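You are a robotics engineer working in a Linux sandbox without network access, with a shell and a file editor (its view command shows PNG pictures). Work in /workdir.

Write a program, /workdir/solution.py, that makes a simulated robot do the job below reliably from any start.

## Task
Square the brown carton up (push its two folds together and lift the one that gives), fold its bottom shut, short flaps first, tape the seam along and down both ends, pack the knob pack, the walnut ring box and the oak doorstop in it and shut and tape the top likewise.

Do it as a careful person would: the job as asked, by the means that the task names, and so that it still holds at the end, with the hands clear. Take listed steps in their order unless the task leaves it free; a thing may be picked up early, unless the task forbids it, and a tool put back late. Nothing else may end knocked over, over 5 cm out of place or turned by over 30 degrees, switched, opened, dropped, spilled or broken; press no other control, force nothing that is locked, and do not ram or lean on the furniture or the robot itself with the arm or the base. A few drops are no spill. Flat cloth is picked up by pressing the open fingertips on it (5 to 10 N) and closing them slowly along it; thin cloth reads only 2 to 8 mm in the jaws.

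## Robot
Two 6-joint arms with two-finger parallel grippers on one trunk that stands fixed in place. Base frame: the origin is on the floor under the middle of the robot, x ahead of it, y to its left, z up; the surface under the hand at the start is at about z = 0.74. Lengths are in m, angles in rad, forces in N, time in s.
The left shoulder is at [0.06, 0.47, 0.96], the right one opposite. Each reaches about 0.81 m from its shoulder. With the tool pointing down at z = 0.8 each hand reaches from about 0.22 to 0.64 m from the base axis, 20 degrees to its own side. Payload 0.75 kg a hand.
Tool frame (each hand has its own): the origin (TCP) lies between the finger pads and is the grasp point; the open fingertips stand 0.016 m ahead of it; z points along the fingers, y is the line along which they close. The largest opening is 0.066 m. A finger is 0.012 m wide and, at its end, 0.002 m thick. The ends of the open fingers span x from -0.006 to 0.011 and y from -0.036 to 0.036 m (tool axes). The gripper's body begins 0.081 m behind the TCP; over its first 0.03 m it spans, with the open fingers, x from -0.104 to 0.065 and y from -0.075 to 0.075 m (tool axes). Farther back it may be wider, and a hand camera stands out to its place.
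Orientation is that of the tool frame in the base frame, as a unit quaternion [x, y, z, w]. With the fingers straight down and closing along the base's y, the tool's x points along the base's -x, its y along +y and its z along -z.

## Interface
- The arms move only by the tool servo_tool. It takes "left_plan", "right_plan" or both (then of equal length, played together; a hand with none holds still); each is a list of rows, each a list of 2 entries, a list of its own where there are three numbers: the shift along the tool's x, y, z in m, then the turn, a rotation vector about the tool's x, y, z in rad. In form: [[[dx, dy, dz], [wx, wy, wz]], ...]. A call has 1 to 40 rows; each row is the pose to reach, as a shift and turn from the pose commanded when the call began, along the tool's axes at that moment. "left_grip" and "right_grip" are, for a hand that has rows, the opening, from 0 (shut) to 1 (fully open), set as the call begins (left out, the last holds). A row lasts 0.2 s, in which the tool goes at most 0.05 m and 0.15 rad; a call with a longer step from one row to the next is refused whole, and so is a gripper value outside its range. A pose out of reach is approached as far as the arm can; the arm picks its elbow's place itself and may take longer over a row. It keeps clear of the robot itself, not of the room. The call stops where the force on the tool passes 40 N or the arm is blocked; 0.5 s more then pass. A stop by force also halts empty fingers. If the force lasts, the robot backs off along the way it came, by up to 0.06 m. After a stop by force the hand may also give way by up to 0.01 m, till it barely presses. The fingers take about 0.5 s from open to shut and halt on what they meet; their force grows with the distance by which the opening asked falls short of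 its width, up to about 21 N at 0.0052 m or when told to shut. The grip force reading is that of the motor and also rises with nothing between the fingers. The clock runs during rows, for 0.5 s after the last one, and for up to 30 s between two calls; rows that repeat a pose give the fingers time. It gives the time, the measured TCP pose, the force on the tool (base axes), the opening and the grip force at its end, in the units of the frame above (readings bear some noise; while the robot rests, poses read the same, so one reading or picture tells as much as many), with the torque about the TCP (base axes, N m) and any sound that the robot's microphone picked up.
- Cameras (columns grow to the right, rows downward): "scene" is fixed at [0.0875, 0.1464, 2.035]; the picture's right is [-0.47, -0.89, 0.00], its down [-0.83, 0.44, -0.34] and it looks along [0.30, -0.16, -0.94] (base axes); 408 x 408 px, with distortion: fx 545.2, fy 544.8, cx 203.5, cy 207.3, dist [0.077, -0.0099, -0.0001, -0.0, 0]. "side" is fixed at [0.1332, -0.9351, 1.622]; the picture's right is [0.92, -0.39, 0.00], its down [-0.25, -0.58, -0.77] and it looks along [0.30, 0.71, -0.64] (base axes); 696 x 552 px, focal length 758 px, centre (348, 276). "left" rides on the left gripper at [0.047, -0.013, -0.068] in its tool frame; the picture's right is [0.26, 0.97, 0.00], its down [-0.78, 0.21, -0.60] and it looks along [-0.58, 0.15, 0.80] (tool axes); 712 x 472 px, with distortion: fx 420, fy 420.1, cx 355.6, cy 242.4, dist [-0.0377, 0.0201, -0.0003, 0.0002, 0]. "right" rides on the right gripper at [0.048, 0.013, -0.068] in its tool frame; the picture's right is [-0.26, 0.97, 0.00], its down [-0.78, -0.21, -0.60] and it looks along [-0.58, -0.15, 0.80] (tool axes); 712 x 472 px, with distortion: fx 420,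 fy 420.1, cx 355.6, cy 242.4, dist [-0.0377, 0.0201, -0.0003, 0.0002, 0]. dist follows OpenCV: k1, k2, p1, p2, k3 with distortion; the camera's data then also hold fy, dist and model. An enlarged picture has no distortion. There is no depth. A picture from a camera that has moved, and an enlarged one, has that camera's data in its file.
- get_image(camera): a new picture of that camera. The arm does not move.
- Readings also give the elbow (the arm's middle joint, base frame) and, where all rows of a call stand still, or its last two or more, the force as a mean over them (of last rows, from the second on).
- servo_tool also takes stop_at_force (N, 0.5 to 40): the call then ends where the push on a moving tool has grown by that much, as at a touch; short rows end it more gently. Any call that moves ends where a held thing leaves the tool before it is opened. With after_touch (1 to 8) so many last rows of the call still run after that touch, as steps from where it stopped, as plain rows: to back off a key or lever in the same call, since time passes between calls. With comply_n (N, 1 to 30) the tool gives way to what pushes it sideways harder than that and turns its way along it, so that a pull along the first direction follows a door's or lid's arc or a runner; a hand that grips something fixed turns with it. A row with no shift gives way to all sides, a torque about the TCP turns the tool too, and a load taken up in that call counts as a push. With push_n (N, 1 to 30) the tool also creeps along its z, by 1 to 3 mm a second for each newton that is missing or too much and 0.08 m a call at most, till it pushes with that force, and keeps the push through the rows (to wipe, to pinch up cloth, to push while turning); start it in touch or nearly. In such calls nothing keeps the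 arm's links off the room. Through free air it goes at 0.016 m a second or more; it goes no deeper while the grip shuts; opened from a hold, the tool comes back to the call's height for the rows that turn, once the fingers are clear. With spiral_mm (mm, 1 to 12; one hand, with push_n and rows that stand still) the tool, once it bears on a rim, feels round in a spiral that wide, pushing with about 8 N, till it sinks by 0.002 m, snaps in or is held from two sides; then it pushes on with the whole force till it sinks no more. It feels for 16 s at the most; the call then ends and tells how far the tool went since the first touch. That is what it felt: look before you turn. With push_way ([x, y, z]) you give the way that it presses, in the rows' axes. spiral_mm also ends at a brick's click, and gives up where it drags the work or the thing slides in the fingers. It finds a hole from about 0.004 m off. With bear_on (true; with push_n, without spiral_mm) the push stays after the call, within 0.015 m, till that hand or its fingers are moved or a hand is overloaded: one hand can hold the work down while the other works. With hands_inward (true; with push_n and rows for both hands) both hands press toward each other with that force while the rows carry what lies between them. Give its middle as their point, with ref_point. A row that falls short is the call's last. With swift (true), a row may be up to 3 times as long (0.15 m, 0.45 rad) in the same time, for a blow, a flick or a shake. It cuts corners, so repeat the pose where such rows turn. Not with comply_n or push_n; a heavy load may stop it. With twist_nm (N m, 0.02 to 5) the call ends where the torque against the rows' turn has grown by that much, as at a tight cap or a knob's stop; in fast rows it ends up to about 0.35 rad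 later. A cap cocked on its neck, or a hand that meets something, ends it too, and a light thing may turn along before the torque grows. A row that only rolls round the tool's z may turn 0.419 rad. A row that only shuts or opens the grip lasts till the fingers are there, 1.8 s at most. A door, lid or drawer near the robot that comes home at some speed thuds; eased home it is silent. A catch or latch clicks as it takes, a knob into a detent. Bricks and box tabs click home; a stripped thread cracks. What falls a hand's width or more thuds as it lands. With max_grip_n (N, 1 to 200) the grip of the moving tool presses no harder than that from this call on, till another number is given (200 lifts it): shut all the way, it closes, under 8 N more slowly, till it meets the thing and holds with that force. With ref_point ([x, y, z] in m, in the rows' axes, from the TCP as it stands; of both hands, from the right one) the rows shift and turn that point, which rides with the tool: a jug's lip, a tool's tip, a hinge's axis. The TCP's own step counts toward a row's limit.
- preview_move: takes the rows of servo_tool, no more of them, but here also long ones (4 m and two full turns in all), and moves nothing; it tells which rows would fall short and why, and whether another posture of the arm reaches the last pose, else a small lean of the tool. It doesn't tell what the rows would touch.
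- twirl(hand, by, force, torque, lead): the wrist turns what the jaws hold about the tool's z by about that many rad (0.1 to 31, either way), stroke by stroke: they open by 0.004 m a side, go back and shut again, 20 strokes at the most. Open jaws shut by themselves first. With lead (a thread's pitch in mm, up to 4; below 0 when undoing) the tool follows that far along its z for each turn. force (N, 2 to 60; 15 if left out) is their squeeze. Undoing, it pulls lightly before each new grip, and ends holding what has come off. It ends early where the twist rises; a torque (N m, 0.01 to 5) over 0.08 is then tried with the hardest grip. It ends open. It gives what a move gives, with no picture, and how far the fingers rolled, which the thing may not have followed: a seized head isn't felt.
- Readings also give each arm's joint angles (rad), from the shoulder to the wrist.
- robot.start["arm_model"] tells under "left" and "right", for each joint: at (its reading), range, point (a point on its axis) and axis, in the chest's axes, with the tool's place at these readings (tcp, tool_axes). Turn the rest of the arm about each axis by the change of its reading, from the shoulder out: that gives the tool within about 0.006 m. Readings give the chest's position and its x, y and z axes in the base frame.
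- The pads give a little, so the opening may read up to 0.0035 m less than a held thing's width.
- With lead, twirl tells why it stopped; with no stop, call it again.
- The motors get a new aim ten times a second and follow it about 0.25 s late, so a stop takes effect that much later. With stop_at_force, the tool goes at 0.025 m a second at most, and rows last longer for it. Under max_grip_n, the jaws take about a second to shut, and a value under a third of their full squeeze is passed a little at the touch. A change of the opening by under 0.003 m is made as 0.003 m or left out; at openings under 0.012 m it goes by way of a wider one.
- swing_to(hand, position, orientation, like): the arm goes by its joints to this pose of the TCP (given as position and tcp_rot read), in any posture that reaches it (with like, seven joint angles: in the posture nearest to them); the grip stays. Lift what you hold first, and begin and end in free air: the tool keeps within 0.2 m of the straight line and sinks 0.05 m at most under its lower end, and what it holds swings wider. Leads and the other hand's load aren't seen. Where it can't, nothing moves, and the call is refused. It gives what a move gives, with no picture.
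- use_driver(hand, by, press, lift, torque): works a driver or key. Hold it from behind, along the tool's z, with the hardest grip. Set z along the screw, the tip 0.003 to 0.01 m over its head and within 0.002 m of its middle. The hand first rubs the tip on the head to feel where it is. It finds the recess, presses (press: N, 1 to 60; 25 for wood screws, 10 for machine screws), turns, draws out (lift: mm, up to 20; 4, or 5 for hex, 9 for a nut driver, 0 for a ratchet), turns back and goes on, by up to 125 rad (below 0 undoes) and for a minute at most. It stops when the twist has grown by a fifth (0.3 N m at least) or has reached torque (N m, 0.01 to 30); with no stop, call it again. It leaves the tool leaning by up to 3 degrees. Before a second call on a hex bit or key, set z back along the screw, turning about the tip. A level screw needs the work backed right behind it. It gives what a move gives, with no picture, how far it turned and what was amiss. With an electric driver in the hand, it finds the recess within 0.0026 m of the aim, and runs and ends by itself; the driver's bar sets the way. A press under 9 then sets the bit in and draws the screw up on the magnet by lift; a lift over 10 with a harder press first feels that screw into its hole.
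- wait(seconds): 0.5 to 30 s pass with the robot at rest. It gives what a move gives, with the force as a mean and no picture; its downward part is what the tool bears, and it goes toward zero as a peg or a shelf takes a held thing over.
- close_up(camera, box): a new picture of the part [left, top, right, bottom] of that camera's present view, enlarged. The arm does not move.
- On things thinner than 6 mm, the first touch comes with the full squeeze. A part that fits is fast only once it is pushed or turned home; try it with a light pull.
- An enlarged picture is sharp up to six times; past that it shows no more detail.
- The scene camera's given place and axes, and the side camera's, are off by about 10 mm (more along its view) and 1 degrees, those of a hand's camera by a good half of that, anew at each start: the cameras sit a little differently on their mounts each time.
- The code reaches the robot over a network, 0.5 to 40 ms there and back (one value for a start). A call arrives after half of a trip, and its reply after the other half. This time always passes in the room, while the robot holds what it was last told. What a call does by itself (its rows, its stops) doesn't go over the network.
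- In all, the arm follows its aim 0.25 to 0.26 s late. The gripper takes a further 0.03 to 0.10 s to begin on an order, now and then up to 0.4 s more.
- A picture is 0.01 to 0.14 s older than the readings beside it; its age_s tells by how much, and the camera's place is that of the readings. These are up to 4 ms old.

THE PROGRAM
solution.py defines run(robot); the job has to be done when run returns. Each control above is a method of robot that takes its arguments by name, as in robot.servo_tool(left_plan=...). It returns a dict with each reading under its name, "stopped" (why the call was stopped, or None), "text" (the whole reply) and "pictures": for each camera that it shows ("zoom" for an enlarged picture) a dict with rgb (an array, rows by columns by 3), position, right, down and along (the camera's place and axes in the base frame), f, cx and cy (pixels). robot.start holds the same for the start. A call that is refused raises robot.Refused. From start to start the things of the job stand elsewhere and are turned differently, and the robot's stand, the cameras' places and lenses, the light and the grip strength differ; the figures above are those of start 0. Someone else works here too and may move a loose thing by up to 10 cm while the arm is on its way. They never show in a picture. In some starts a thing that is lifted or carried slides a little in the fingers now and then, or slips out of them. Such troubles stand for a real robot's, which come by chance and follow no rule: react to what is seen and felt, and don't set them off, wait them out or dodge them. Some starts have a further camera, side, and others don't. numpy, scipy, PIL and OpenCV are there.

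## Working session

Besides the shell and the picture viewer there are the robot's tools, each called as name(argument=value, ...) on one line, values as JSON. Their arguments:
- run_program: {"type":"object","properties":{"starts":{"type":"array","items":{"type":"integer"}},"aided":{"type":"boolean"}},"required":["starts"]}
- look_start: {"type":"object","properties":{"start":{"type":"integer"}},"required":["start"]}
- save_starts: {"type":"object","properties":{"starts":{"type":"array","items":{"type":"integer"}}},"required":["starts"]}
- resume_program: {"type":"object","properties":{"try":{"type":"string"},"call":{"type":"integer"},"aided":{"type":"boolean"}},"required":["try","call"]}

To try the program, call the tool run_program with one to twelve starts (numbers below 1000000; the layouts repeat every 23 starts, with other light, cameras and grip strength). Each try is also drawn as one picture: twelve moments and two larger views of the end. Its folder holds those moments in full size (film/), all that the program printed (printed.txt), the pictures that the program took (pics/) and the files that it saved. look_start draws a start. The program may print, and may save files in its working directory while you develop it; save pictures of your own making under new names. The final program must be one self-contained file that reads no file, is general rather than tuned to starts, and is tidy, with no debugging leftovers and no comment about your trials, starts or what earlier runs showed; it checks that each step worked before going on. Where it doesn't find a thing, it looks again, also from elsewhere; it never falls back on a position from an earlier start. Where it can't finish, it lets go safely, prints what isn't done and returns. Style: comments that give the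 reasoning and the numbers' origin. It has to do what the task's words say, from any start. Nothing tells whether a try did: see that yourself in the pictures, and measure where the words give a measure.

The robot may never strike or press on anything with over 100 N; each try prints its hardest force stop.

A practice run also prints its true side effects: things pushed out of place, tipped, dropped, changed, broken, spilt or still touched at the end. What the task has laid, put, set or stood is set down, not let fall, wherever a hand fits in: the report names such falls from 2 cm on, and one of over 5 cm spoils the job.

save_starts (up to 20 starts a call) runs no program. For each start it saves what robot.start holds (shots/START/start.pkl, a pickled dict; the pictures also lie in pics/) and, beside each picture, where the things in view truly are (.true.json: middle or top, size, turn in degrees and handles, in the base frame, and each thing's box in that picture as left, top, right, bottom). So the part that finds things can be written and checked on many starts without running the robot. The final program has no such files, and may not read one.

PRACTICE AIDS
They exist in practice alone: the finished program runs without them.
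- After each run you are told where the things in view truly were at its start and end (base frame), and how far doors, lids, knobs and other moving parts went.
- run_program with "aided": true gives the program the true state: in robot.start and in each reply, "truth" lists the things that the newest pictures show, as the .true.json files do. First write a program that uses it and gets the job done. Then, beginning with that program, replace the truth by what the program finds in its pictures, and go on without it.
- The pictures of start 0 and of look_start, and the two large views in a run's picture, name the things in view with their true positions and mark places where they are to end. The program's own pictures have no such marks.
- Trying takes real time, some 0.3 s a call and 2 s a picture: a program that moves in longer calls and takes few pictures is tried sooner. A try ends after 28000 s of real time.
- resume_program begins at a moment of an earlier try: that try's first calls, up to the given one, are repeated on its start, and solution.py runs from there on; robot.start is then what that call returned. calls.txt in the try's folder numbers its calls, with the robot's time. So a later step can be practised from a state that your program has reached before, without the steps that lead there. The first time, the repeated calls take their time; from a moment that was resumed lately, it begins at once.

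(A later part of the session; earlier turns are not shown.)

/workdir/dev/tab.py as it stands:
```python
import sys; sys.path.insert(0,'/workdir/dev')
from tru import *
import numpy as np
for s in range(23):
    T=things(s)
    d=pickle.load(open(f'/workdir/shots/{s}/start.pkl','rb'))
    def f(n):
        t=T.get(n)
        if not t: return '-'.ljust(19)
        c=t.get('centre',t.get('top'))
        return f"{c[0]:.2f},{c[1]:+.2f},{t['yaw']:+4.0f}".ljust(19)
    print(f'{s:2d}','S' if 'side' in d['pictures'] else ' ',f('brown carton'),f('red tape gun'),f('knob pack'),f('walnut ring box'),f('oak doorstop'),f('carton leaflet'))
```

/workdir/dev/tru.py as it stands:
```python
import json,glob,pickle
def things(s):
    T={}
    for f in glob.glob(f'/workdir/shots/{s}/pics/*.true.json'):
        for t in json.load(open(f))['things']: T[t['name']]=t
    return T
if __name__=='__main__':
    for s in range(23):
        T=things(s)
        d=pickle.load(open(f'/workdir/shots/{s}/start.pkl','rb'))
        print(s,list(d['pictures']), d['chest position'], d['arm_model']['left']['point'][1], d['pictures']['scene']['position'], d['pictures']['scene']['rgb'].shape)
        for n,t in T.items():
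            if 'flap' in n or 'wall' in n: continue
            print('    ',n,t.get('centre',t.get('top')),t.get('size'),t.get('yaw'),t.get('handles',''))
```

```bash
cd /workdir; cat src/a_core.py
```

```text
"""Squares up a flat carton, shuts and tapes its bottom, packs three things, shuts and tapes its top.

Lengths are in metres. Poses are 4 x 4 matrices; a hand's pose is that of the point between its
fingertips, with the tool's axes. Joint angles are in radians, all other angles in degrees.
"""
import itertools

import cv2
import numpy as np
from scipy.optimize import least_squares
from scipy.spatial.transform import Rotation

TABLE = 0.74        # height of the table top; both hands feel for it, which ties all heights to it
TIP = 0.016         # the fingertips stand this far ahead of the TCP
FULL_OPEN = 0.066


class Failed(Exception):
    """A step did not have the effect that it should have."""


# ---------------------------------------------------------------------------------------- geometry

def shift(x=0.0, y=0.0, z=0.0):
    pose = np.eye(4)
    pose[:3, 3] = x, y, z
    return pose


def motion(offset, rotvec):
    pose = shift(*offset)
    pose[:3, :3] = cv2.Rodrigues(np.asarray(rotvec, float))[0]
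    return pose


def turn_x(angle):
    return motion((0, 0, 0), (np.radians(angle), 0, 0))


def turn_y(angle):
    return motion((0, 0, 0), (0, np.radians(angle), 0))


def turn_z(angle):
    return motion((0, 0, 0), (0, 0, np.radians(angle)))


def on_table(x, y, yaw=0.0):
    return shift(x, y, TABLE) @ turn_z(yaw)


def yaw_of(pose):
    return np.degrees(np.arctan2(pose[1, 0], pose[0, 0]))


def rotvec_of(pose):
    return Rotation.from_matrix(pose[:3, :3]).as_rotvec()


def place(pose, points):
    return np.asarray(points, float) @ pose[:3, :3].T + pose[:3, 3]


def blend(a, b, share):
    """The pose that lies the given share of the way from a to b."""
    pose = a @ motion((0, 0, 0), share * rotvec_of(inv(a) @ b))
    pose[:3, 3] = a[:3, 3] + share * (b[:3, 3] - a[:3, 3])
    return pose


def distance(a, b):
    """How far apart two poses are, as a length and as an angle in radians."""
    return norm(a[:3, 3] - b[:3, 3]), norm(rotvec_of(inv(a) @ b))


def wrap(angle, period=360.0):
    return (angle + period / 2) % period - period / 2


def sin(angle):
    return np.sin(np.radians(angle))


def cos(angle):
    return np.cos(np.radians(angle))


def block(xs, ys, zs):
    """The corners of a block; its bounds are given in millimetres."""
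    return np.array(list(itertools.product(xs, ys, zs)), float) / 1000


inv, norm = np.linalg.inv, np.linalg.norm
DOWN = turn_y(180)  # fingers down and closing along y; the bulky side of the hand points to +x


# -------------------------------------------------------------------------------------------- arms

# The hand as convex solids, measured in pictures of it: finger rail, camera, bulky side, wrist.
HAND_BODY = [block((-22, 22), (-83, 83), (-122, -92)), block((22, 65), (-28, 28), (-116, -90)),
             block((-125, -22), (-22, 22), (-160, -113)), block((-35, 35), (-35, 35), (-230, -120))]


def fingers(width):
    """The last 50 mm of both fingers, which taper to their tips."""
    one = np.vstack([block((-6, 6), (0, 2), (0,)), block((-19, 19), (0, 26), (-50,))])
    return [(one + (0, width / 2, 0)) * (1, side, 1) for side in (1, -1)]


HAND_POINTS = np.vstack(HAND_BODY + fingers(FULL_OPEN))


class Arm:
    """One arm's kinematics, with the errors of its readings: an offset for each joint and a shift."""

    # Link lengths, and the upper arm's built-in bend, as robot.start["arm_model"] has them.
    UPPER, FORE, HAND, BEND = 0.3059, 0.3000, 0.1997 + TIP, 0.1974

    def __init__(self, name, start):
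        self.name = name
        self.side = 1 if name == "left" else -1
        model = start["arm_model"][name]
        self.shoulder = np.add(model["point"][1], start["chest position"])
        self.limits = np.delete(model["range"], 2, axis=0) + (0.02, -0.02)  # joint 3 is a dummy
        self.errors = np.zeros(9)
        self.lead = np.zeros(3)     # how far the command has to lie beyond the goal for the hand to get there
        self.read(start)
        self.rebase()

    def read(self, reply):
        self.joints = np.delete(reply[self.name + "_joint angles"], 2)
        turned = Rotation.from_quat(reply[self.name + "_tcp_rot"]).as_rotvec()
        self.reading = motion(reply[self.name + "_position"], turned) @ shift(z=TIP)
        self.width = reply[self.name + "_grip_width"]

    def rebase(self):
        """Takes the measured pose for the commanded one, as the robot does after a stop."""
        self.command, self.goal, self.posture = self.reading, self.pose, self.joints
        self.lead = np.zeros(3)

    def nominal(self, joints):
        waist, upper, elbow, roll, pitch, spin = np.degrees(joints)
        base = shift(*self.shoulder) @ turn_z(-self.side * waist)
        wrist = (base @ turn_y(upper + np.degrees(self.BEND)) @ shift(z=self.UPPER)
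                 @ turn_y(elbow - 90 - np.degrees(self.BEND)) @ shift(x=self.FORE))
        return (wrist @ turn_x(-self.side * roll) @ turn_y(pitch) @ turn_x(-self.side * spin)
                @ turn_y(90) @ shift(z=self.HAND))

    def actual(self, joints, errors=None):
        errors = self.errors if errors is None else errors
        return shift(*errors[6:]) @ self.nominal(joints + errors[:6])

    @property
    def pose(self):
        return self.actual(self.joints) @ inv(self.nominal(self.joints)) @ self.reading

    def solutions(self, pose):
        """Both postures (as they would be read) for a pose; one beyond reach gives the stretched arm."""
        wrist = place(pose, (0, 0, -self.HAND)) - self.errors[6:] - self.shoulder
        span = min(norm(wrist), self.UPPER + self.FORE - 0.004)
        azimuth, rise = np.arctan2(wrist[1], wrist[0]), np.arcsin(wrist[2] / norm(wrist))
        at_shoulder = np.arccos((self.UPPER ** 2 + span ** 2 - self.FORE ** 2) / (2 * self.UPPER * span))
        at_wrist = np.arcsin(np.sin(at_shoulder) * self.UPPER / self.FORE)
        upper, droop = np.pi / 2 - rise - at_shoulder - self.BEND, at_wrist - rise
        rest = inv(turn_z(np.degrees(azimuth)) @ turn_y(np.degrees(droop))) @ pose @ turn_y(-90)
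        found = []
        for flip in (1, -1):
            roll = np.arctan2(flip * rest[1, 0], -flip * rest[2, 0])
            spin = np.arctan2(flip * rest[0, 1], flip * rest[0, 2])
            joints = np.array([-self.side * azimuth, upper, droop + np.pi / 2 - upper, -self.side * roll,
                               flip * np.arccos(np.clip(rest[0, 0], -1, 1)), -self.side * spin])
            found.append(wrap(joints - self.errors[:6], 2 * np.pi))
        return found

    def follow(self, poses, posture, slack=0.012):
        """The postures that lead through neighbouring poses from the given one on."""
        path = []
        for pose in poses:
            turns = [wrap(joints - posture, 2 * np.pi) for joints in self.solutions(pose)]
            posture = np.clip(posture + min(turns, key=norm), *self.limits.T)
            short, askew = distance(self.actual(posture), pose)
            if short > slack or askew > 10 * slack:
                raise Failed(f"the {self.name} arm does not reach {np.round(pose[:3, 3], 3)}")
            path.append(posture)
        return path

    def posture_for(self, poses):
        """The posture from which the arm gets through all poses farthest from its joints' ends, or None."""
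        dense = [poses[0]] + interpolate({self: poses[0]}, {self: poses}, 0.03, 0.2)[self]
        best, best_room = None, -np.inf
        for first in self.solutions(poses[0]):
            try:
                path = np.array(self.follow(dense, first, slack=0.002))
            except Failed:
                continue
            room = min((path - self.limits[:, 0])[:, 3:].min(), (self.limits[:, 1] - path)[:, 3:].min())
            if room > best_room:
                best, best_room = path[0], room
        return best

    def parked(self, wrist):
        """The arm drawn in high and to its own side, out of the scene camera's view of the work."""
        return np.r_[-0.25, -0.45, 1.95, wrist]

    def route(self, start, end, floor):
        """Postures from start to end, so close to each other that the robot follows the same joint path."""
        def through(*stops):
            return [joints for a, b in zip(stops, stops[1:])
                    for joints in np.linspace(a, b, int(np.abs(b - a).max() / 0.12) + 2)[1:]]

        lowest = min(place(self.actual(joints), HAND_POINTS)[:, 2].min() for joints in (start, end))
        if start[4] * end[4] > 0 and self.stays_clear(through(start, end), min(floor, lowest - 0.01)):
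            return through(start, end)
        # A straight wrist leaves its two rolling joints undefined, so they turn only while it is bent.
        bent = np.copysign(1.0, start[4])
        wrists = [start[3:], (start[3], bent, start[5]), (end[3], bent, end[5]), end[3:]]
        return through(start, *map(self.parked, wrists), end)

    def stays_clear(self, postures, floor):
        """Whether the hand stays above the floor, above the robot's stand and short of the leaflet."""
        x, _, z = np.vstack([place(self.actual(joints), HAND_POINTS) for joints in postures]).T
        return bool(np.all((z > np.where(x < 0.23, max(floor, 0.86), floor)) & (x < 0.62 + 0.5 * (z - TABLE))))


def interpolate(starts, paths, step, turn):
    """Fills in poses, the same number for each arm, so that none is more than a step from the last."""
    dense = {arm: [starts[arm]] for arm in paths}
    for i in range(max(map(len, paths.values()))):
        legs = {arm: (dense[arm][-1], path[min(i, len(path) - 1)]) for arm, path in paths.items()}
        count = max(np.max(np.divide(distance(*leg), (step, turn))) for leg in legs.values())
        count = max(1, int(np.ceil(count - 1e-6)))
        for arm, leg in legs.items():
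            dense[arm] += [blend(*leg, (j + 1) / count) for j in range(count)]
    return {arm: poses[1:] for arm, poses in dense.items()}


class Mover:
    """Moves the hands to true poses, in spite of the readings' errors and the soft joints."""

    def __init__(self, robot):
        self.robot = robot
        self.left, self.right = self.arms = Arm("left", robot.start), Arm("right", robot.start)

    def play(self, postures, grip=None, hold=1, **options):
        """Sends the arms through postures, as rows of tool poses."""
        paths = {arm: [arm.nominal(joints) @ shift(z=-TIP) for joints in path] for arm, path in postures.items()}
        rows = interpolate({arm: arm.command @ shift(z=-TIP) for arm in paths}, paths, 0.048, 0.145)
        rows = {arm: poses + poses[-1:] * hold for arm, poses in rows.items()}
        if grip is not None:
            options.update({arm.name + "_grip": grip[arm] if isinstance(grip, dict) else grip for arm in rows})
        for first in range(0, max(map(len, rows.values())), 40):
            for arm, poses in rows.items():
                steps = [shift(z=TIP) @ inv(arm.command) @ pose for pose in poses[first:first + 40]]
                options[arm.name + "_plan"] = [[s[:3, 3].tolist(), rotvec_of(s).tolist()] for s in steps]
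                arm.command = poses[first:first + 40][-1] @ shift(z=TIP)
            reply = self.robot.servo_tool(**options)
            trouble = reply["stopped"] or next((reply[key] for key in reply if "out of reach" in key), None)
            for arm in self.arms:
                arm.read(reply)
                if reply["stopped"] or any(key.startswith(arm.name) and "out of reach" in key for key in reply):
                    arm.rebase()
            if trouble:
                raise Failed(trouble)

    def move(self, paths, step=0.03, turn=0.12, learn=0.0, **options):
        """Moves straight through true poses. With learn, what the hands trail by is led from then on."""
        paths = {arm: path if isinstance(path, list) else [path] for arm, path in paths.items()}
        dense = interpolate({arm: arm.goal for arm in paths}, paths, step, turn)
        postures = {arm: arm.follow([shift(*arm.lead) @ pose for pose in poses], arm.posture)
                    for arm, poses in dense.items()}
        self.play(postures, **options)
        for arm, poses in dense.items():
            arm.goal, arm.posture = poses[-1], postures[arm][-1]
            arm.lead = np.clip(arm.lead + learn * self.lag(arm), -0.025, 0.025)

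    @staticmethod
    def lag(arm, point=(0, 0, 0)):
        return place(arm.goal, point) - place(arm.pose, point)

    def settle(self, paths, within=0.002, point=(0, 0, 0), axes=np.eye(3), **options):
        """Moves, then corrects along the given axes until the hands' point is where it should be."""
        self.move(paths, **options)
        for _ in range(4):
            lags = {arm: axes.T @ axes @ self.lag(arm, point) for arm in paths}
            off = [arm for arm in paths if norm(lags[arm]) > within]
            if not off:
                break
            for arm in off:
                arm.lead = np.clip(arm.lead + lags[arm], -0.03, 0.03)
            self.move({arm: arm.goal for arm in off})

    def grip(self, arms, opening):
        self.move({arm: arm.goal for arm in arms}, grip=opening, hold=3)

    def swing(self, postures, floor=TABLE + 0.18, **options):
        """Goes joint by joint to postures, by way of the parking place where the direct way is unsafe."""
        self.play({arm: arm.route(arm.posture, end, floor) for arm, end in postures.items()}, **options)
        for arm, end in postures.items():
            arm.goal, arm.posture, arm.lead = arm.actual(end), end, np.zeros(3)
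            if np.abs(arm.joints - end).max() > 0.5:
                arm.rebase()
                raise Failed(f"the {arm.name} arm ended in another posture")

    def approach(self, plans, **options):
        """Swings to the first pose of each plan, in a posture that serves for the whole plan."""
        postures = {arm: arm.posture_for(plan) for arm, plan in plans.items()}
        if any(posture is None for posture in postures.values()):
            raise Failed("the work is out of reach")
        self.swing(postures, **options)

    def park(self, *arms):
        self.swing({arm: arm.parked(arm.posture[3:]) for arm in arms or self.arms}, hold=0)
```

```bash
cd /workdir; cat src/b_view.py src/c_cal.py; cat dev/harness.py dev/build.sh dev/ld.py dev/x1.py
```

```text
# ---------------------------------------------------------------------------------------- pictures

class View:
    """A picture with its camera; `fix` takes the camera from its reported pose to its true one."""

    def __init__(self, picture, fix):
        self.rgb = cv2.GaussianBlur(picture["rgb"].astype(np.float32), (0, 0), 0.8)
        axes = np.column_stack([picture["right"], picture["down"], picture["along"]])
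        self.reported = motion(picture["position"], Rotation.from_matrix(axes).as_rotvec())
        self.pose = fix @ self.reported
        self.focal = np.array([picture["f"], picture.get("fy", picture["f"])])
        self.centre = np.array([picture["cx"], picture["cy"]])
        self.radial = picture.get("dist", (0, 0))[:2]
        self.size = np.array(self.rgb.shape[1::-1])

    def project(self, points, pose=None):
        local = place(inv(self.pose if pose is None else pose), points)
        flat = local[..., :2] / np.maximum(local[..., 2:], 0.01)
        r2 = np.minimum((flat ** 2).sum(-1, keepdims=True), 2.0)
        return self.centre + self.focal * flat * (1 + self.radial[0] * r2 + self.radial[1] * r2 ** 2)

    def shows(self, pixels, margin=3):
        return np.all((pixels >= margin) & (pixels < self.size - margin), axis=-1)

    def pixel_size(self, point):
        return place(inv(self.pose), point)[..., 2] / self.focal[0]

    def onto(self, points, height):
        """Where the lines of sight through points meet a level plane."""
        rays = points - self.pose[:3, 3]
        return self.pose[:3, 3] + rays * ((height - self.pose[2, 3]) / rays[..., 2:])

    def covers(self, solids, pixels, margin=0.0):
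        """Which pixels lie within the outline of any of the convex solids."""
        inside = np.zeros(len(pixels), bool)
        for solid in solids:
            hull = cv2.convexHull(self.project(solid).astype(np.float32))
            inside |= [cv2.pointPolygonTest(hull, (float(u), float(v)), True) > -margin for u, v in pixels]
        return inside


def sample(image, pixels, outside=0.0):
    return cv2.remap(image, pixels.astype(np.float32), None, cv2.INTER_LINEAR, borderValue=outside)


class Edges:
    """Points on the outline of convex solids, each matched to the place nearby where a field drops."""

    def __init__(self, view, field, solids, reach, contrast, hidden=(), spacing=0.003):
        corners = np.vstack(solids)
        pixels = view.project(corners)
        scale = view.pixel_size(corners.mean(0))
        shares, normals, start = [], [], 0
        for solid in solids:
            hull = start + cv2.convexHull(pixels[start:start + len(solid)].astype(np.float32),
                                          returnPoints=False).ravel()
            for a, b in zip(hull, np.roll(hull, -1)):
                along = pixels[b] - pixels[a]
                count = min(int(norm(along) * scale / spacing + 0.7), 200)
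                for t in (np.arange(count) + 0.5) / max(count, 1):
                    shares.append(np.bincount([a, b], [1 - t, t], len(corners)))
                    normals.append(np.array([along[1], -along[0]]) / norm(along))
            start += len(solid)
        shares, normals = np.array(shares), np.array(normals)
        points = view.project(shares @ corners)
        free = view.shows(points, 6) & ~view.covers([*solids, *hidden], points + normals * max(0.002 / scale, 2))
        self.expected = int(free.sum())

        # The drop across 3 pixels to either side, at each offset along the outward normal.
        offsets = np.arange(-int(reach / scale) - 5, int(reach / scale) + 6)
        lines = points[:, None] + offsets[:, None] * normals[:, None]
        aside = normals[:, None, ::-1] * (1.5, -1.5)
        profile = sum(sample(field, lines + k * aside, np.nan) for k in (-1, 0, 1)) / 3
        drop = np.nan_to_num(cv2.filter2D(profile, -1, np.array([[1, 2, 2, 0, -2, -2, -1]]) / 5))
        weight = 1 - 0.5 * (offsets / offsets[-1]) ** 2
        best = 4 + np.argmax((drop * weight)[:, 4:-4], axis=1)
        before, peak, after = (drop[np.arange(len(best)), best + k] for k in (-1, 0, 1))
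        keep = free & (peak > contrast) & (peak >= np.maximum(before, after))
        offset = offsets[best] + 0.5 * (after - before) / np.maximum(2 * peak - before - after, 1e-6)
        self.view, self.scale = view, scale
        self.shares, self.normals = shares[keep], normals[keep]
        self.found = (points + offset[:, None] * normals)[keep]

    def gaps(self, solids, camera=None):
        """How far the solids' outline lies from the edges found, in millimetres."""
        pixels = self.view.project(self.shares @ np.vstack(solids), camera)
        return ((pixels - self.found) * self.normals).sum(1) * self.scale * 1000

    def support(self, solids, within=2.0):
        """The share of the outline that the picture bears out."""
        return (np.abs(self.gaps(solids)) < within).sum() / max(self.expected, 1)


def robust(gaps, scale=1.0):
    """Residuals whose squares level off, so that stray edges have little say."""
    return np.sign(gaps) * scale * np.sqrt(np.log1p((gaps / scale) ** 2))


def search(view, parts, centre, radius, yaws, grid=0.002):
    """The best coarse match of a shape near a point, as (score, x, y, yaw).

    `parts` lists (field, solids): the field should be high within the solids, which are given about
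    the origin, and low in a band around them. The picture is laid out on a level plane for this.
    """
    corners = np.vstack([solid for _, solids in parts for solid in solids])
    height = centre[2] + corners[:, 2].mean()
    extent = norm(view.onto(corners + centre, height)[:, :2] - centre[:2], axis=1).max()
    half, play = int((1.15 * extent + 0.015) / grid), int(radius / grid)
    steps = np.arange(-half - play, half + play + 1) * grid
    xs, ys = np.meshgrid(centre[0] + steps, centre[1] + steps)
    pixels = view.project(np.dstack([xs, ys, np.full_like(xs, height)]))
    flats = [sample(field, pixels) for field, _ in parts]
    band = cv2.getStructuringElement(cv2.MORPH_ELLIPSE, (2 * int(0.008 / grid) + 1,) * 2)
    best = (-np.inf,)
    for yaw in yaws:
        score = 0
        for flat, (_, solids) in zip(flats, parts):
            mask = np.zeros((2 * half + 1,) * 2, np.float32)
            for solid in solids:
                shadow = view.onto(place(shift(*centre) @ turn_z(yaw), solid), height)[:, :2] - centre[:2]
                cv2.fillConvexPoly(mask, cv2.convexHull(np.int32((shadow / grid + half) * 16)), 1, shift=4)
            around = cv2.dilate(mask, band) - mask
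            score = score + cv2.matchTemplate(flat, mask / mask.sum() - around / around.sum(), cv2.TM_CCORR)
        _, top, _, (i, j) = cv2.minMaxLoc(score)
        best = max(best, (top / len(parts), centre[0] + (i - play) * grid, centre[1] + (j - play) * grid, yaw))
    return best


# ------------------------------------------------------------------------------------- calibration

def darkness(view):
    """High on the black fingers: the brightest colour channel, on a log scale, from the picture's median."""
    bright = np.log(view.rgb.max(2) + 15)
    return np.median(bright) - bright


class Rig(Mover):
    """The arms and the cameras, measured against each other and against the table."""

    # Expected errors, as the robot's data sheet gives them: joint offsets and shift; a camera's pose.
    ARM_SPREAD = np.r_[np.radians([0.5, 0.5, 0.5, 2.5, 2.5, 2.5]), [0.006] * 3]
    CAMERA_SPREAD = np.r_[[0.010] * 3, [np.radians(1.0)] * 3]

    def __init__(self, robot):
        super().__init__(robot)
        self.scene = View(robot.start["pictures"]["scene"], np.eye(4))
        self.scene_fix = np.eye(4)
        self.mounts = {arm: np.eye(4) for arm in self.arms}
        self.sightings, self.touches = [], []

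    def zoom(self, point, size):
        """An enlarged scene picture of a square of the given size about a point."""
        half = min(size / 2 / self.scene.pixel_size(point), self.scene.size.min() / 2)
        u, v = np.clip(self.scene.project(point), half, self.scene.size - half)
        box = [int(round(edge)) for edge in (u - half, v - half, u + half, v + half)]
        return View(self.robot.close_up(camera="scene", box=box)["pictures"]["zoom"], self.scene_fix)

    def hand_view(self, arm):
        picture = self.robot.get_image(camera=arm.name)["pictures"][arm.name]
        return View(picture, arm.pose @ self.mounts[arm] @ inv(arm.reading))

    def showing_postures(self, arm):
        """Widely spread postures, with the wrist bent either way, that show the fingertips to the camera."""
        spread = np.random.default_rng(0)
        last = arm.posture
        for branch, leans in [(0, (10, 40)), (0, (40, 70))] * 3 + [(1, (70, 95)), (1, (40, 70))] * 2:
            for _ in range(600):
                x, y, z = spread.uniform((0.30, -0.13, 0.82), (0.50, 0.18, 0.95))
                azimuth, lean, roll = spread.uniform((-50, leans[0], -180), (90, leans[1], 180))
                pose = (shift(x, arm.side * y - 0.04, z) @ turn_z(arm.side * azimuth) @ turn_x(-arm.side * lean)
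                        @ DOWN @ turn_z(roll))
                posture = arm.solutions(pose)[branch]
                tips = self.scene.project(place(pose, np.vstack(fingers(FULL_OPEN))))
                if (np.all((posture > arm.limits[:, 0] + 0.2) & (posture < arm.limits[:, 1] - 0.2))
                        and distance(arm.actual(posture), pose)[0] < 0.001 and abs(posture[4]) > 0.3
                        and norm((posture - last)[3:]) > 0.9 and arm.stays_clear([posture], TABLE + 0.08)
                        and self.scene.shows(tips, 25).all()
                        and not self.scene.covers([place(pose, part) for part in HAND_BODY], tips).any()):
                    last = posture
                    yield posture
                    break

    def calibrate(self):
        """Shows each hand to the scene camera in ten postures and solves for all errors."""
        self.swing({arm: arm.parked(arm.posture[3:]) for arm in self.arms}, grip=1.0)
        for arm in self.arms:
            for posture in self.showing_postures(arm):
                self.swing({arm: posture}, floor=TABLE + 0.08, hold=2)
                view = self.zoom(place(arm.pose, (0, 0, -0.02)), 0.2)
                self.sightings.append((arm, arm.joints, inv(arm.nominal(arm.joints)) @ arm.reading, view))
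            self.park(arm)
        if self.solve(coarse=True) < 0.5:
            raise Failed("the fingertips are not seen where the arms put them")

    def solve(self, coarse=False):
        """Fits arms and scene camera to the sightings and touches. Returns the share of edges that agree."""
        def unpack(x):
            eye = self.scene.reported[:3, 3]
            errors = {arm: x[6 + 9 * i:15 + 9 * i] * self.ARM_SPREAD for i, arm in enumerate(self.arms)}
            step = x[:6] * self.CAMERA_SPREAD
            return shift(*eye) @ motion(step[:3], step[3:]) @ shift(*-eye), errors

        def shapes(errors):
            for arm, joints, trim, _ in self.sightings:
                pose = arm.actual(joints, errors[arm]) @ trim
                yield [place(pose, finger) for finger in fingers(FULL_OPEN)], [place(pose, b) for b in HAND_BODY]

        def residuals(x, edges, scale):
            fix, errors = unpack(x)
            seen = [robust(e.gaps(tips, fix @ e.view.reported), scale) / scale
                    for e, (tips, _) in zip(edges, shapes(errors))]
            felt = [(place(arm.actual(joints, errors[arm]) @ trim, np.vstack(fingers(0)))[:, 2].min() - TABLE) / 0.0002
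                    for arm, joints, trim in self.touches]
            return np.concatenate([*seen, felt, x])

        if coarse:
            self.unknowns = np.zeros(24)
        for i, (reach, scale) in enumerate([(0.005, 4.0)] * coarse + [(0.005, 1.5), (0.003, 0.8)]):
            edges = []
            for (*_, view), (tips, body) in zip(self.sightings, shapes(unpack(self.unknowns)[1])):
                view.pose = unpack(self.unknowns)[0] @ view.reported
                field, slide = darkness(view), np.zeros(3)
                if coarse and i == 0:   # at first the fingers may be centimetres from where they are expected
                    centre = np.vstack(tips).mean(0)
                    match = search(view, [(np.clip(field, 0.1, 0.6), [tip - centre for tip in tips])], centre, 0.05, [0])
                    slide[:2] = match[1:3] - centre[:2]
                edges.append(Edges(view, field, [tip + slide for tip in tips], reach, 0.15,
                                   hidden=[part + slide for part in body + finger_roots(tips)]))
            self.unknowns = least_squares(residuals, self.unknowns, args=(edges, scale), max_nfev=25).x
        self.scene_fix, errors = unpack(self.unknowns)
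        self.scene.pose = self.scene_fix @ self.scene.reported
        for arm in self.arms:
            arm.errors = errors[arm]
            arm.goal = arm.actual(arm.posture)
        for e in edges:
            e.view.pose = self.scene_fix @ e.view.reported
        self.edges = edges
        return np.mean([e.support(tips, 1.0) for e, (tips, _) in zip(edges, shapes(errors))])


def finger_roots(tips):
    """The fingers' continuation toward the hand, where their modelled outline is no real edge."""
    return [np.vstack([tip[4:], tip[4:] + 0.4 * (tip[4:] - tip[:4])]) for tip in tips]


# ================= development harness (not part of the final program) =================
import pickle, os, time, traceback
np.set_printoptions(precision=4, suppress=True, linewidth=200)
import sys,types
def _reg():
    m=types.ModuleType(__name__); m.__dict__.update(globals()); sys.modules[__name__]=m
class Spy:
    def __init__(s,r,n=0): s.r=r; s.n=n; s.start=r.start; s.Refused=r.Refused; s.last=r.start; s.T={}; s.note(r.start); s.log=[]
    def note(s,r):
        s.last=r
        for t in r.get('truth',[]): s.T[t['name']]=dict(t,n=s.n)
    def __getattr__(s,name):
        def f(**k):
            r=getattr(s.r,name)(**k); s.n+=1; s.note(r)
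            if r.get('stopped'): print(s.n,'STOP',r['stopped'][:110])
            if r.get('sound'): print(s.n,'SOUND',r['sound'])
            s.log.append((s.n,name,{a:b for a,b in r.items() if a not in('pictures','text')}))
            return r
        return f
    def car(s,tag=''):
        T={t['name'].replace('brown carton','').strip():t for t in s.last.get('truth',[]) if 'brown carton' in t['name']}
        c=T.get(''); w=T.get('left wall') or T.get('right wall') or {}
        print(s.n,'car',tag,c and (c['centre'],c['yaw'],c['tilt']),'wall',w.get('now'),' '.join(''.join(x[0] for x in n.split()[:2])+f"={t['now']:.0f}" for n,t in sorted(T.items(),key=lambda a:a[0].split()[1:]+[a[0]]) if 'flap' in n))
def dump(obj,f):
    _reg(); r=obj.robot; obj.robot=None
    try: pickle.dump(obj,open(f,'wb'))
    finally: obj.robot=r
def load(f,robot=None):
    _reg(); o=pickle.load(open(f,'rb')); o.robot=robot; return o
_play=Mover.play
def _dplay(s,postures,**k):
    n0=s.robot.n
    try: _play(s,postures,**k)
    except Failed as e:
        print(s.robot.n,'PLAY',str(e)[:130])
        if 'row' in str(e) and 'force' not in str(e):
            for a,P in postures.items():
                P=np.array(P); i=np.argmin([distance(a.nominal(q),a.reading)[1]+5*distance(a.nominal(q),a.reading)[0] for q in P]); print('   ',a.name,i,len(P),'plan',P[i],'read',a.joints)
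        raise
Mover.play=_dplay
#!/bin/bash
# build.sh [exp.py]: solution.py = src + harness + experiment; without arguments the final program
cd /workdir
cat src/*.py > dev/lib.py
if [ $# -gt 0 ]; then cat src/*.py dev/harness.py "$@" > solution.py; else cat src/*.py > solution.py; fi
python3 -m py_compile solution.py
import sys,pickle,glob,time; sys.path.insert(0,'/workdir/dev')
import lib; from lib import *
sys.modules['<run_path>']=lib
np.set_printoptions(precision=3, suppress=True, linewidth=200)
def load(p): return pickle.load(open(sorted(glob.glob('/workdir/runs/'+p))[-1],'rb'))
def tile(ims,cols,w):
    ims=[cv2.resize(np.uint8(np.clip(i,0,255)),(w,int(w*ims[0].shape[0]/ims[0].shape[1])),interpolation=cv2.INTER_AREA) for i in ims]
    ims+=[ims[0]*0]*(-len(ims)%cols)
    cv2.imwrite('/workdir/dev/m.png',np.vstack([np.hstack(ims[i:i+cols]) for i in range(0,len(ims),cols)])[...,::-1])
def draw(view,solids,found=(),k=1,col=(0,255,0),im=None):
    im=cv2.resize(view.rgb,None,fx=k,fy=k,interpolation=cv2.INTER_CUBIC).clip(0,255).astype(np.uint8) if im is None else im
    for s in solids: cv2.polylines(im,[cv2.convexHull(np.int32(((view.project(s)+.5)*k-.5)*16))],True,col,1,cv2.LINE_AA,4)
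    for p in found: cv2.circle(im,tuple(np.int32((p+.5)*k)),1,(255,0,0),-1)
    return im
def run(robot):
    R=Spy(robot); g=Rig(R); g.hv={}
    try:
        for a in g.arms:
            g.approach({a:[shift(0.33,a.side*0.17-0.04,0.93)@DOWN]}); g.hv[a.name]=(g.hand_view(a),a.joints,a.reading,a.width); g.park(a)
        g.full=View(R.get_image(camera='scene')['pictures']['scene'],g.scene_fix); g.z=g.zoom(np.array([0.43,-0.07,0.75]),0.6); g.truth=dict(R.T)
        g.calibrate(); print(g.unknowns)
    except Failed as e: print(e)
    dump(g,'rig.pkl')
```

```bash
cd /workdir; cat dev/kin.py; ls runs | tail -8; python3 dev/tab.py
```

```text
SH={'left':A(0.06,0.47,0.96),'right':A(0.06,-0.47,0.96)}
SG={'left':-1,'right':1}
L1,L2,L3,BEND=0.3059,0.300,0.1997,0.1974
LIM=np.array([[-3.05,3.05],[-1.815,1.2217],[0.035,3.106],[-3.05,3.05],[-1.83,2.199],[-3.05,3.05]])
def Ry(a): return rv([0,a,0])
def Rx(a): return rv([a,0,0])
TOOL0=np.array([[0,0,1],[0,1,0],[-1,0,0.]])
def fk(h,q,full=False):
    g=SG[h]; R=Rz(g*q[0]); e=SH[h]+R@Ry(q[1]+BEND)@A(0,0,L1)
    R=R@Ry(q[1]+q[2]-np.pi/2); w=e+R@A(L2,0,0)
    R=R@Rx(g*q[3])@Ry(q[4])@Rx(g*q[5])@TOOL0
    return (w+R[:,2]*L3,R,e,w) if full else (w+R[:,2]*L3,R)
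def wrap(a): return (a+np.pi)%(2*np.pi)-np.pi
def ik(h,p,R,like=None):
    g=SG[h]; w=p-R[:,2]*L3-SH[h]; d=np.linalg.norm(w)
    if d>L1+L2-1e-4: return None
    az=np.arctan2(w[1],w[0]); el=np.arctan2(w[2],np.hypot(w[0],w[1]))
    a1=np.arccos((L1**2+d*d-L2**2)/(2*L1*d)); a2=np.arccos((L2**2+d*d-L1**2)/(2*L2*d))
    q1=np.pi/2-el-a1-BEND; pit=a2-el; q2=pit+np.pi/2-q1
    M=(Rz(az)@Ry(pit)).T@R@TOOL0.T
    b=np.arccos(np.clip(M[0,0],-1,1)); a=np.arctan2(M[1,0],-M[2,0]); c=np.arctan2(M[0,1],M[0,2])
    S=[A(g*az,q1,q2,g*a,b,g*c),A(g*az,q1,q2,g*wrap(a+np.pi),-b,g*wrap(c+np.pi))]
    like=np.zeros(6) if like is None else like
    for s in S:
        s[3]=like[3]+wrap(s[3]-like[3]); s[5]=like[5]+wrap(s[5]-like[5])
    return min(S,key=lambda s:abs(s[3]-like[3]))
def joints(r,h): return np.delete(np.array(r[h+'_joint angles'],float),2)
def reach(h,p,R): return np.linalg.norm(p-R[:,2]*L3-SH[h])
def ikn(h,p,R,like):
    "both wrist branches, the one nearest to like (no wrapping past the limits)"
    a=ik(h,p,R)
    if a is None: return None
    b=a.copy(); b[3]=wrap(b[3]+np.pi); b[4]=-b[4]; b[5]=wrap(b[5]+np.pi)
    S=[s for s in(a,b) if np.all(s>LIM[:,0]) and np.all(s<LIM[:,1])]
    return min(S,key=lambda s:(s[4]*like[4]<0,np.abs(s-like).sum())) if S else None
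def jmove(b,left=None,right=None,like=None,**k):
    T={h:t for h,t in(('left',left),('right',right)) if t is not None}; Q={}
    for h,t in T.items():
        q0=ik(h,*b.cmd[h],like=joints(b.last,h)); q1=ikn(h,*t,like=np.zeros(6) if like is None else like[h]); Q[h]=(q0,q1)
        assert q1 is not None,('unreachable',h,reach(h,*t))
    n=max(2,int(max(np.abs(q[1]-q[0]).max() for q in Q.values())/0.1))
    return b.move(**{h:[fk(h,q0+(q1-q0)*i/n) for i in range(1,n+1)] for h,(q0,q1) in Q.items()},step=0.045,turn=0.14,**k)
KJ=A(72,225,220,95,140,30)
def jac(h,q):
    p,R=fk(h,q); J=np.zeros((6,6))
    for i in range(6):
        d=q.copy(); d[i]+=1e-6; a,B=fk(h,d); J[:3,i]=(a-p)/1e-6; J[3:,i]=lg(B@R.T)/1e-6
    return J
def push(h,p,R,F):
    q=ik(h,p,R); J=jac(h,q); d=J@(J[:3].T@np.asarray(F,float)/KJ)
    return p+d[:3],rv(d[3:])@R
UP={h:A(0,0,0,0,1.5,0) for h in SH}
SIDE={'left':1,'right':-1}
def tip(p,R): return (np.asarray(p,float)-R[:,2]*0.016,R)
class Trk:
    def __init__(s,b): s.b=b; s.bias={h:np.zeros(3) for h in SH}
    def go(s,L,gain=0.0,mask=A(1,1,1),lim=0.03,**k):
        L=L if isinstance(L,list) else [L]; k.setdefault('hold',1)
        r=s.b.move(**{h:[(w[h][0]+s.bias[h],w[h][1]) for w in L] for h in L[0]},**k)
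        for h in L[0]:
            s.bias[h]=np.clip(s.bias[h]+gain*mask*(L[-1][h][0]-s.b.pose(h)[0]),-lim,lim)
        return r
    def settle(s,w,n=2,**k):
        for i in range(n+1):
            s.go(w,gain=0.9 if i<n else 0,**k)
            if max(np.linalg.norm(w[h][0]-s.b.pose(h)[0]) for h in w)<0.0015: break
    def zero(s):
        for h in s.bias: s.bias[h]=np.zeros(3)
def centre(b):
    l,r=b.T('brown carton left wall'),b.T('brown carton right wall')
    p,q=A(*l['centre']),A(*r['centre']); d=p-q
    return (p+q)/2,np.arctan2(-d[0],d[1])
def arc(a,r,t=0.005): a=rad(a); return r*np.sin(a)-t*np.cos(a), r*np.cos(a)+t*np.sin(a)
def short_flaps(b,C,yaw):
    T=Trk(b); Y=Rz(yaw)
    def hands(u,z,lean=25): return {h:tip(C+Y@A(0,s*(0.097-u),z-0.004),Y@Rx(-s*rad(lean))@DOWN) for h,s in SIDE.items()}
    T.go(hands(-0.025,0.09),lg_=0,rg=0); T.settle(hands(-0.02,0.042),1)
    for A_ in ((0,15,30),(45,60,75),(90,105,120),(135,150),(155,)):
        T.go([hands(*arc(a,0.042),np.interp(a,[100,140],[25,10])) for a in A_],gain=0.8,step=0.008); b.car(A_[-1])
    b.show(); b.call('wait',seconds=10)
    T.go([hands(*arc(a,0.042),np.interp(a,[100,140],[25,10])) for a in (130,110,90)],step=0.012); T.zero(); T.go(hands(0.04,0.09)); b.car('rel')
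def long_hands(C,Y,u,z,dy=0,lean=48,out=18):
    return {h:tip(C+Y@A(-s*(0.067-u),s*dy,z),Y@Ry(-s*rad(out))@frame([0,-s*np.sin(rad(lean)),-np.cos(rad(lean))],[s,0,0])) for h,s in SIDE.items()}
def long_flaps(b,C,yaw):
    T=Trk(b); Y=Rz(yaw)
    jmove(b,**long_hands(C,Y,-0.025,0.1,0.03),like=UP); T.settle(long_hands(C,Y,-0.02,0.048),1)
    for A_ in ((0,10,20),(30,40),(50,60),(70,80),(90,)):
        T.go([long_hands(C,Y,*arc(a,0.048,0.004)) for a in A_],gain=0.8,step=0.008); b.car(A_[-1])
    T.go(long_hands(C,Y,0.048,0)); b.car('dn'); b.show()
    return T
def centre(b):
    l,r=b.T('brown carton left wall'),b.T('brown carton right wall')
    p,q=A(*l['centre']),A(*r['centre']); d=p-q
    return (p+q)/2,np.arctan2(-d[0],d[1])
def lean_in(s,l,flip=1): return frame([0,-s*np.sin(rad(l)),-np.cos(rad(l))],[-s*flip,0,0])
def gunpose(P,phi,lam=60,Y=np.eye(3),sw=None):
    "tool pose for the roller centre at P, gun leaning phi toward travel (-x of Y), tool leaning lam toward -y"
    G=Y@Ry(-rad(phi))
    return (P+G@A(0.033,0,0.235),G@Rx(rad(lam))@Rz(-np.pi/2)@DOWN)
def gunframe(b):
    t=b.T('red tape gun'); p,R=b.pose('right'); c=A(*t['centre']); d=c-A(*t['handles'][0])
    gy=R[:,1]; gx=unit(d-gy*(d@gy)); G=np.column_stack([gx,gy,np.cross(gx,gy)])
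    return c+G@A(0.141,-0.05,0),G
G0=np.column_stack([[0,0,-1],[1,0,0],[0,-1,0]]).astype(float)
class Gun:
    def __init__(s,b): s.b=b; s.fit()
    def fit(s):
        P,G=gunframe(s.b); p,R=s.b.pose('right'); s.off=G.T@(p-P); s.rel=G.T@R
    def pose(s,P,phi,Y=np.eye(3)):
        G=Y@Ry(-rad(phi))@G0; return (P+G@s.off,G@s.rel)
    def now(s):
        p,R=s.b.pose('right'); G=R@s.rel.T; return p-G@s.off
    def show(s,tag,C,Y):
        P,G=gunframe(s.b); G=Y.T@G; q,Q=s.b.cmd['right']; Pc=q-Q@s.rel.T@s.off
        print(s.b.n,tag,'roller',np.round(Y.T@(P-C)*1e3),'read',np.round(Y.T@(s.now()-C)*1e3),'cmd',np.round(Y.T@(Pc-C)*1e3),'phi %.0f side %.0f'%(deg(np.arctan2(G[0,0],-G[2,0])),deg(np.arcsin(G[1,0]))),'w',s.b.last['right_grip_width'],s.b.last.get('sound',''))
def turn(b,E,to):
    C,yaw=centre(b); C[2]=E[2]
    def pin(C,yaw,z): return (C+Rz(yaw)@A(-0.067,0,z),Rz(yaw-np.pi/2)@DOWN)
    T=Trk(b); T.settle({'right':pin(C,yaw,0.1)},1,rg=0.6); T.go({'right':pin(C,yaw,0.04)},gain=0.8); T.go({'right':pin(C,yaw,0.04)},rg=0,hold=3)
    T.go([{'right':pin(C+(E-C)*f,yaw+(to-yaw)*f,0.042)} for f in np.linspace(0,1,16)[1:]],gain=0.8)
    T.go({'right':pin(E,to,0.042)},rg=0.5,hold=2); T.zero(); T.go({'right':pin(E,to,0.12)}); b.car('turned')
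def fhand(C,Y,h,u,z,lean=45,x=0): s=SIDE[h]; return {h:tip(C+Y@A(x,s*(0.067-u),z),Y@lean_in(s,lean))}
def long_flaps(b,C,Y):
    T=Trk(b)
    def hands(u,z): return {**fhand(C,Y,'left',u,z),**fhand(C,Y,'right',u,z)}
    jmove(b,**hands(-0.04,0.11),like=UP,lg_=1,rg=1); print(joints(b.last,'left'),joints(b.last,'right'))
    T.settle(hands(-0.025,0.046),1)
    for A_ in ((0,10,20),(30,40),(50,60),(70,80),(90,)):
        T.go([hands(*arc(a,0.046,0.007)) for a in A_],gain=0.8,step=0.008)
    T.go(hands(0.046,0.002)); b.car('dn'); print(joints(b.last,'left'),joints(b.last,'right'))
    for h in SH: T.bias[h]*=0.6
    T.go(fhand(C,Y,'right',0.032,0.002),step=0.008)
    T.go([fhand(C,Y,'left',0.05,0.018,55),fhand(C,Y,'left',0.08,0.018,58,0.01)],step=0.008)
    T.go(fhand(C,Y,'left',0.08,-0.012,58,0.01),step=0.008)
    T.go(fhand(C,Y,'right',0.0,0.09)); b.car('held'); b.show()
def pick_gun(b,c0,yaw,at=-0.094):
    G=Rz(yaw); R=G@DOWN; g=c0+G@A(at,-0.017,0.029)
    jmove(b,right=(g+A(0,0,0.2),R),like=UP,rg=0.8)
    b.goto(right=(g+A(0,0,0.07),R),it=1); b.pic('scene')
    b.goto(right=(g,R),step=0.015,it=2)
    b.move(right=b.cmd['right'],rg=0,hold=4); p=b.cmd['right'][0]
    b.move(right=[(p+G@A(0.24*(1-np.cos(a)),0,0.24*np.sin(a)),R) for a in np.linspace(0.1,1.0,10)]+[(p+G@A(0.13,0,0.32),R)],step=0.02,hold=3); b.gun()
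def gunframe(b):
    t=b.T('red tape gun'); p,R=b.pose('right'); c=A(*t['centre']); d=c-A(*t['handles'][0])
    gz=unit(np.cross(d,R[:,1])); gx=rv(-gz*np.arctan2(17,94))@unit(d); G=np.column_stack([gx,np.cross(gz,gx),gz])
    return c+G@A(0.141,-0.05,0),G
def gunframe(b):
    t=b.T('red tape gun'); p,R=b.pose('right'); c=A(*t['centre']); d=c-A(*t['handles'][0])
    gz=unit(np.cross(d,-R[:,1])); gx=rv(-gz*np.arctan2(17,94))@unit(d); G=np.column_stack([gx,np.cross(gz,gx),gz])
    return c+G@A(0.141,-0.05,0),G
def pick_gun(b,c0,yaw,at=-0.046):
    G=Rz(yaw); R=G@Rz(np.pi)@DOWN; g=c0+G@A(at,-0.017,0.036)
    jmove(b,right=(g+A(0,0,0.2),R),like=UP,rg=0.7)
    b.goto(right=(g+A(0,0,0.07),R),it=1); b.pic('scene')
    b.goto(right=(g,R),step=0.015,it=2)
    b.move(right=b.cmd['right'],rg=0,hold=4); p=b.cmd['right'][0]; b.show('grip',['right']); b.gun()
    b.move(right=[(p+G@A(0.2*(1-np.cos(a)),0,0.2*np.sin(a)),R) for a in np.linspace(0.1,0.8,8)]+[(p+G@A(0.06,0,0.27),R)],step=0.02,hold=3); b.show('lift',['right']); b.gun()
def sq(C,yaw,th,d,beta,h):
    s=SIDE[h]; B=Rz(yaw)@Ry(rad(th))
    return tip(C+B@A(0,s*d,0),B@lean_in(s,90-beta))
def put_gun(b,c0,yaw,at=-0.046,rho=0.6):
    G=Rz(yaw); R=G@Rz(np.pi)@DOWN; g=c0+G@A(at,-0.017,0.036)
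    jmove(b,right=(g+G@A(0.05,0,0.25),R),like=UP)
    b.move(right=[(g+G@A(0.2*(1-np.cos(a)),0,0.2*np.sin(a)+0.004),R) for a in np.linspace(rho+0.1,0,8)],step=0.015,hold=2); b.gun('down'); b.show('',['right'])
    b.move(right=b.cmd['right'],rg=0.7,hold=2); b.move(right=(g+A(0,0,0.2),R)); b.gun('left')
def sq(C,yaw,th,d,beta,h,flip=1):
    s=SIDE[h]; B=Rz(yaw)@Ry(rad(th))
    return tip(C+B@A(0,s*d,0),B@lean_in(s,90-beta,flip))
def box(b):
    "centre and seam yaw of the squared carton, from the truth of whatever walls show"
    for n,d in(('',(0,0.067)),(' back wall',(0,-0.067)),(' left wall',(0.097,0)),(' right wall',(-0.097,0))):
        t=b.T('brown carton'+n)
        if t and n=='': return A(*t['centre'])+Rz(rad(t['yaw']))@A(*d,0)*(1 if b.T('brown carton inside') is None or (A(*b.T('brown carton inside')['centre'])-A(*t['centre']))@Rz(rad(t['yaw']))[:,1]>0 else -1),rad(t['yaw'])
def box(b):
    t=b.T('brown carton'); k=b.T('brown carton back wall'); c=A(*t['centre'])
    if k: d=A(*k['centre'])-c; c=c+d/2
    yaw=(rad(t['yaw'])+np.pi*0.75)%np.pi-np.pi*0.75
    if not k: c=c+Rz(yaw)@A(0,0.067,0)*np.sign((A(*b.T('brown carton left wall')['centre'])-c)@Rz(yaw)[:,1])
    return c,yaw
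def repose(b,C,yaw,E,to,z,lean=40):
    def H(C,yaw,d,z):
        Y=Rz(yaw); c=A(C[0],C[1],z)
        return {'left':tip(c+Y@A(0,d,0),Y@lean_in(1,lean)),'right':tip(c+Y@A(0,-d,0),Rz(rad(10))@lean_in(-1,lean))}
    jmove(b,**H(C,yaw,0.1,z+0.09),like=UP,lg_=1,rg=0)
    T=Trk(b); T.settle(H(C,yaw,0.088,z),1); T.go(H(C,yaw,0.066,z),step=0.008); b.car('sq')
    T.go([H(C+(E-C)*f,yaw+(to-yaw)*f,0.066,z) for f in np.linspace(0,1,9)[1:]],step=0.01); b.car('turned')
    T.go([H(E,to,0.095,z),H(E,to,0.12,z+0.09)])
NEG={h:A(0,0,0,0,-1,0) for h in SH}
def rollhands(C,yaw,th,d,err=(0,0)):
    "end-on squeeze; th=0: big camera up"
    return {h:tip(C+Rz(yaw)@A(0,s*d,0),Rz(yaw)@Rx(-s*rad(err[0]))@Rz(s*rad(err[1]))@Ry(rad(th))@lean_in(s,90,-1)) for h,s in SIDE.items()}
ITEM={'knob pack':(0.032,0.010),'walnut ring box':(0.038,0.010),'oak doorstop':(0.027,0.012)}
def itool(yaw,al=15): return Rz(yaw)@Ry(-rad(al))@DOWN
def ipick(b,name,off=0,al=15):
    t=b.T(name); c=A(*t['centre']); y=rad(t['yaw']); per=np.pi/2 if 'ring' in name else np.pi
    ty=(y+rad(-45)+per/2)%per-per/2+rad(45) if per>2 else (y+per/2)%per-per/2
    g=c+Rz(y if 'oak' in name else ty)@A(off,0,0); g[2]=0.74+ITEM[name][0]-ITEM[name][1]; R=itool(ty,al)
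    jmove(b,left=tip(g+A(0,0,0.12),R),like=UP,lg_=1)
    T=Trk(b); T.settle({'left':tip(g+A(0,0,0.035),R)},1); T.settle({'left':tip(g,R)},1,step=0.012)
    b.move(left=b.cmd['left'],lg_=0,hold=3); p,R=b.pose('left'); rel=R.T@(A(*b.T(name)['centre'])-p)
    T.go({'left':tip(g+A(0,0,0.08),R)}); print(name,'rel',rel,b.T(name),b.last['left_grip_width'],b.last['left_wrist_force'])
    return rel
def iplace(b,name,rel,c,yaw,al=15):
    R=itool(yaw,al); p=A(c[0],c[1],b.T(name)['size'][2]/2+0.74)-R@rel
    T=Trk(b); T.settle({'left':(p+A(0,0,0.06),R)},1); T.settle({'left':(p+A(0,0,0.001),R)},1,step=0.012)
    b.move(left=b.cmd['left'],lg_=1,hold=2); T.go({'left':(p+A(0,0,0.1),R)}); print(b.T(name))
def repose2(b,C,yaw,E,to,z):
    def H(C,yaw,d,z):
        Y=Rz(yaw+np.pi/2); c=A(C[0],C[1],z)
        return {'left':tip(c+Y@A(0,d,0),Y@lean_in(1,30)),'right':tip(c+Y@A(0,-d,0),Rz((yaw+np.pi/2)*0.3)@lean_in(-1,35))}
    jmove(b,**H(C,yaw,0.12,z+0.07),like=UP,lg_=1,rg=0)
    T=Trk(b); T.settle(H(C,yaw,0.12,z),1); T.go(H(C,yaw,0.096,z),step=0.008); b.car('sq')
    T.go([H(C+(E-C)*f,yaw+(to-yaw)*f,0.096,z) for f in np.linspace(0,1,11)[1:]],step=0.01); b.car('turned')
    T.go([H(E,to,0.125,z),H(E,to,0.15,z+0.09)])
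063_start1
063_start2
063_start4
064_start17
064_start4
065_start17
065_start4
066_start17
 0 S 0.39,-0.11,  -2     0.46,-0.46, +14     0.33,+0.20,-173     0.60,+0.18,-127     0.39,+0.10, +30     0.75,-0.15, -90    
 1 S 0.46,-0.09,-110     -                   0.57,+0.14, +24     0.36,+0.08, +71     0.40,+0.20,-154     -                  
 2 S 0.35,-0.09, -94     -                   0.53,+0.06,  +8     0.40,+0.08, -30     0.36,+0.20,+122     -                  
 3 S 0.50,-0.12,-101     0.47,-0.42,  +6     0.50,+0.04, -12     0.31,+0.14, -36     0.47,+0.19,+162     -                  
 4 S 0.47,-0.10,-105     0.46,-0.46, +14     0.43,+0.09,+160     0.31,-0.01, -89     0.51,+0.17,  +7     0.75,-0.16, -92    
 5 S 0.41,-0.12,-118     0.42,-0.41, +10     0.56,+0.19,-176     0.39,+0.21, -65     0.45,+0.09, +39     0.73,-0.16, -93    
 6 S 0.32,-0.14,-101     0.41,-0.54, +15     0.52,-0.07, -52     0.36,+0.03,+142     0.49,+0.10,-169     0.71,-0.25, -90    
 7 S 0.39,-0.14, -90     -                   0.46,+0.03,+169     0.33,+0.15,  -8     0.48,+0.12,-165     -                  
 8 S 0.35,-0.22, -78     0.43,-0.50, +10     0.55,-0.03, -77     0.55,+0.09,-135     0.37,+0.05,+115     0.70,-0.26, -89    
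 9 S -                   0.47,-0.54, +11     0.42,-0.04, +14     0.40,+0.05, -91     0.50,+0.09,+129     -                  
10 S 0.46,-0.19, -74     0.46,-0.49,  +5     0.52,+0.02,+136     0.33,-0.01,  +9     0.46,+0.12,+167     0.74,-0.21, -90    
11 S 0.41,-0.07, -68     -                   0.60,+0.12, -99     0.35,+0.15,+140     0.47,+0.14,  -4     -                  
12 S 0.41,-0.15, -78     -                   0.49,+0.05,+176     0.55,+0.13, -49     0.34,+0.13,+179     -                  
13 S 0.39,-0.09, -90     0.43,-0.46, +10     0.55,+0.01, +97     0.39,+0.18, +20     0.47,+0.12, +88     0.72,-0.15, -90    
14 S 0.42,-0.13, -81     0.50,-0.44, +15     0.61,+0.05, -90     0.37,+0.04, -61     0.47,+0.19,+178     0.82,-0.15, -90    
15 S 0.47,-0.12,-103     0.47,-0.44, +18     0.57,+0.12, +60     0.32,+0.05,  +0     0.48,+0.12, -94     -                  
16 S 0.39,-0.19, -90     -                   0.43,-0.01, -11     0.33,-0.05, +31     0.31,+0.07, +31     -                  
17 S 0.41,-0.17, -92     0.47,-0.48,  +1     0.59,-0.14,+108     0.31,+0.08,+121     0.50,+0.01,-101     0.75,-0.25, -89    
18 S 0.34,-0.10, -21     0.42,-0.37,  +3     0.43,+0.05,+142     0.32,+0.13, +68     0.47,+0.22, -31     0.71,-0.09, -87    
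19 S 0.47,-0.13,-105     -                   0.50,+0.05,-122     0.59,+0.17,+112     0.45,+0.17,  -4     -                  
20 S 0.44,-0.14, -90     -                   0.61,-0.05,+121     0.32,+0.12, +63     0.55,+0.15,+141     -                  
21 S 0.36,-0.20,-110     -                   0.38,-0.03, +15     0.32,+0.09, -55     0.51,+0.03,-110     -                  
22 S 0.39,-0.12, -98     -                   0.55,+0.02,  +0     0.58,+0.19,-159     0.37,+0.10, -85     -                  
```

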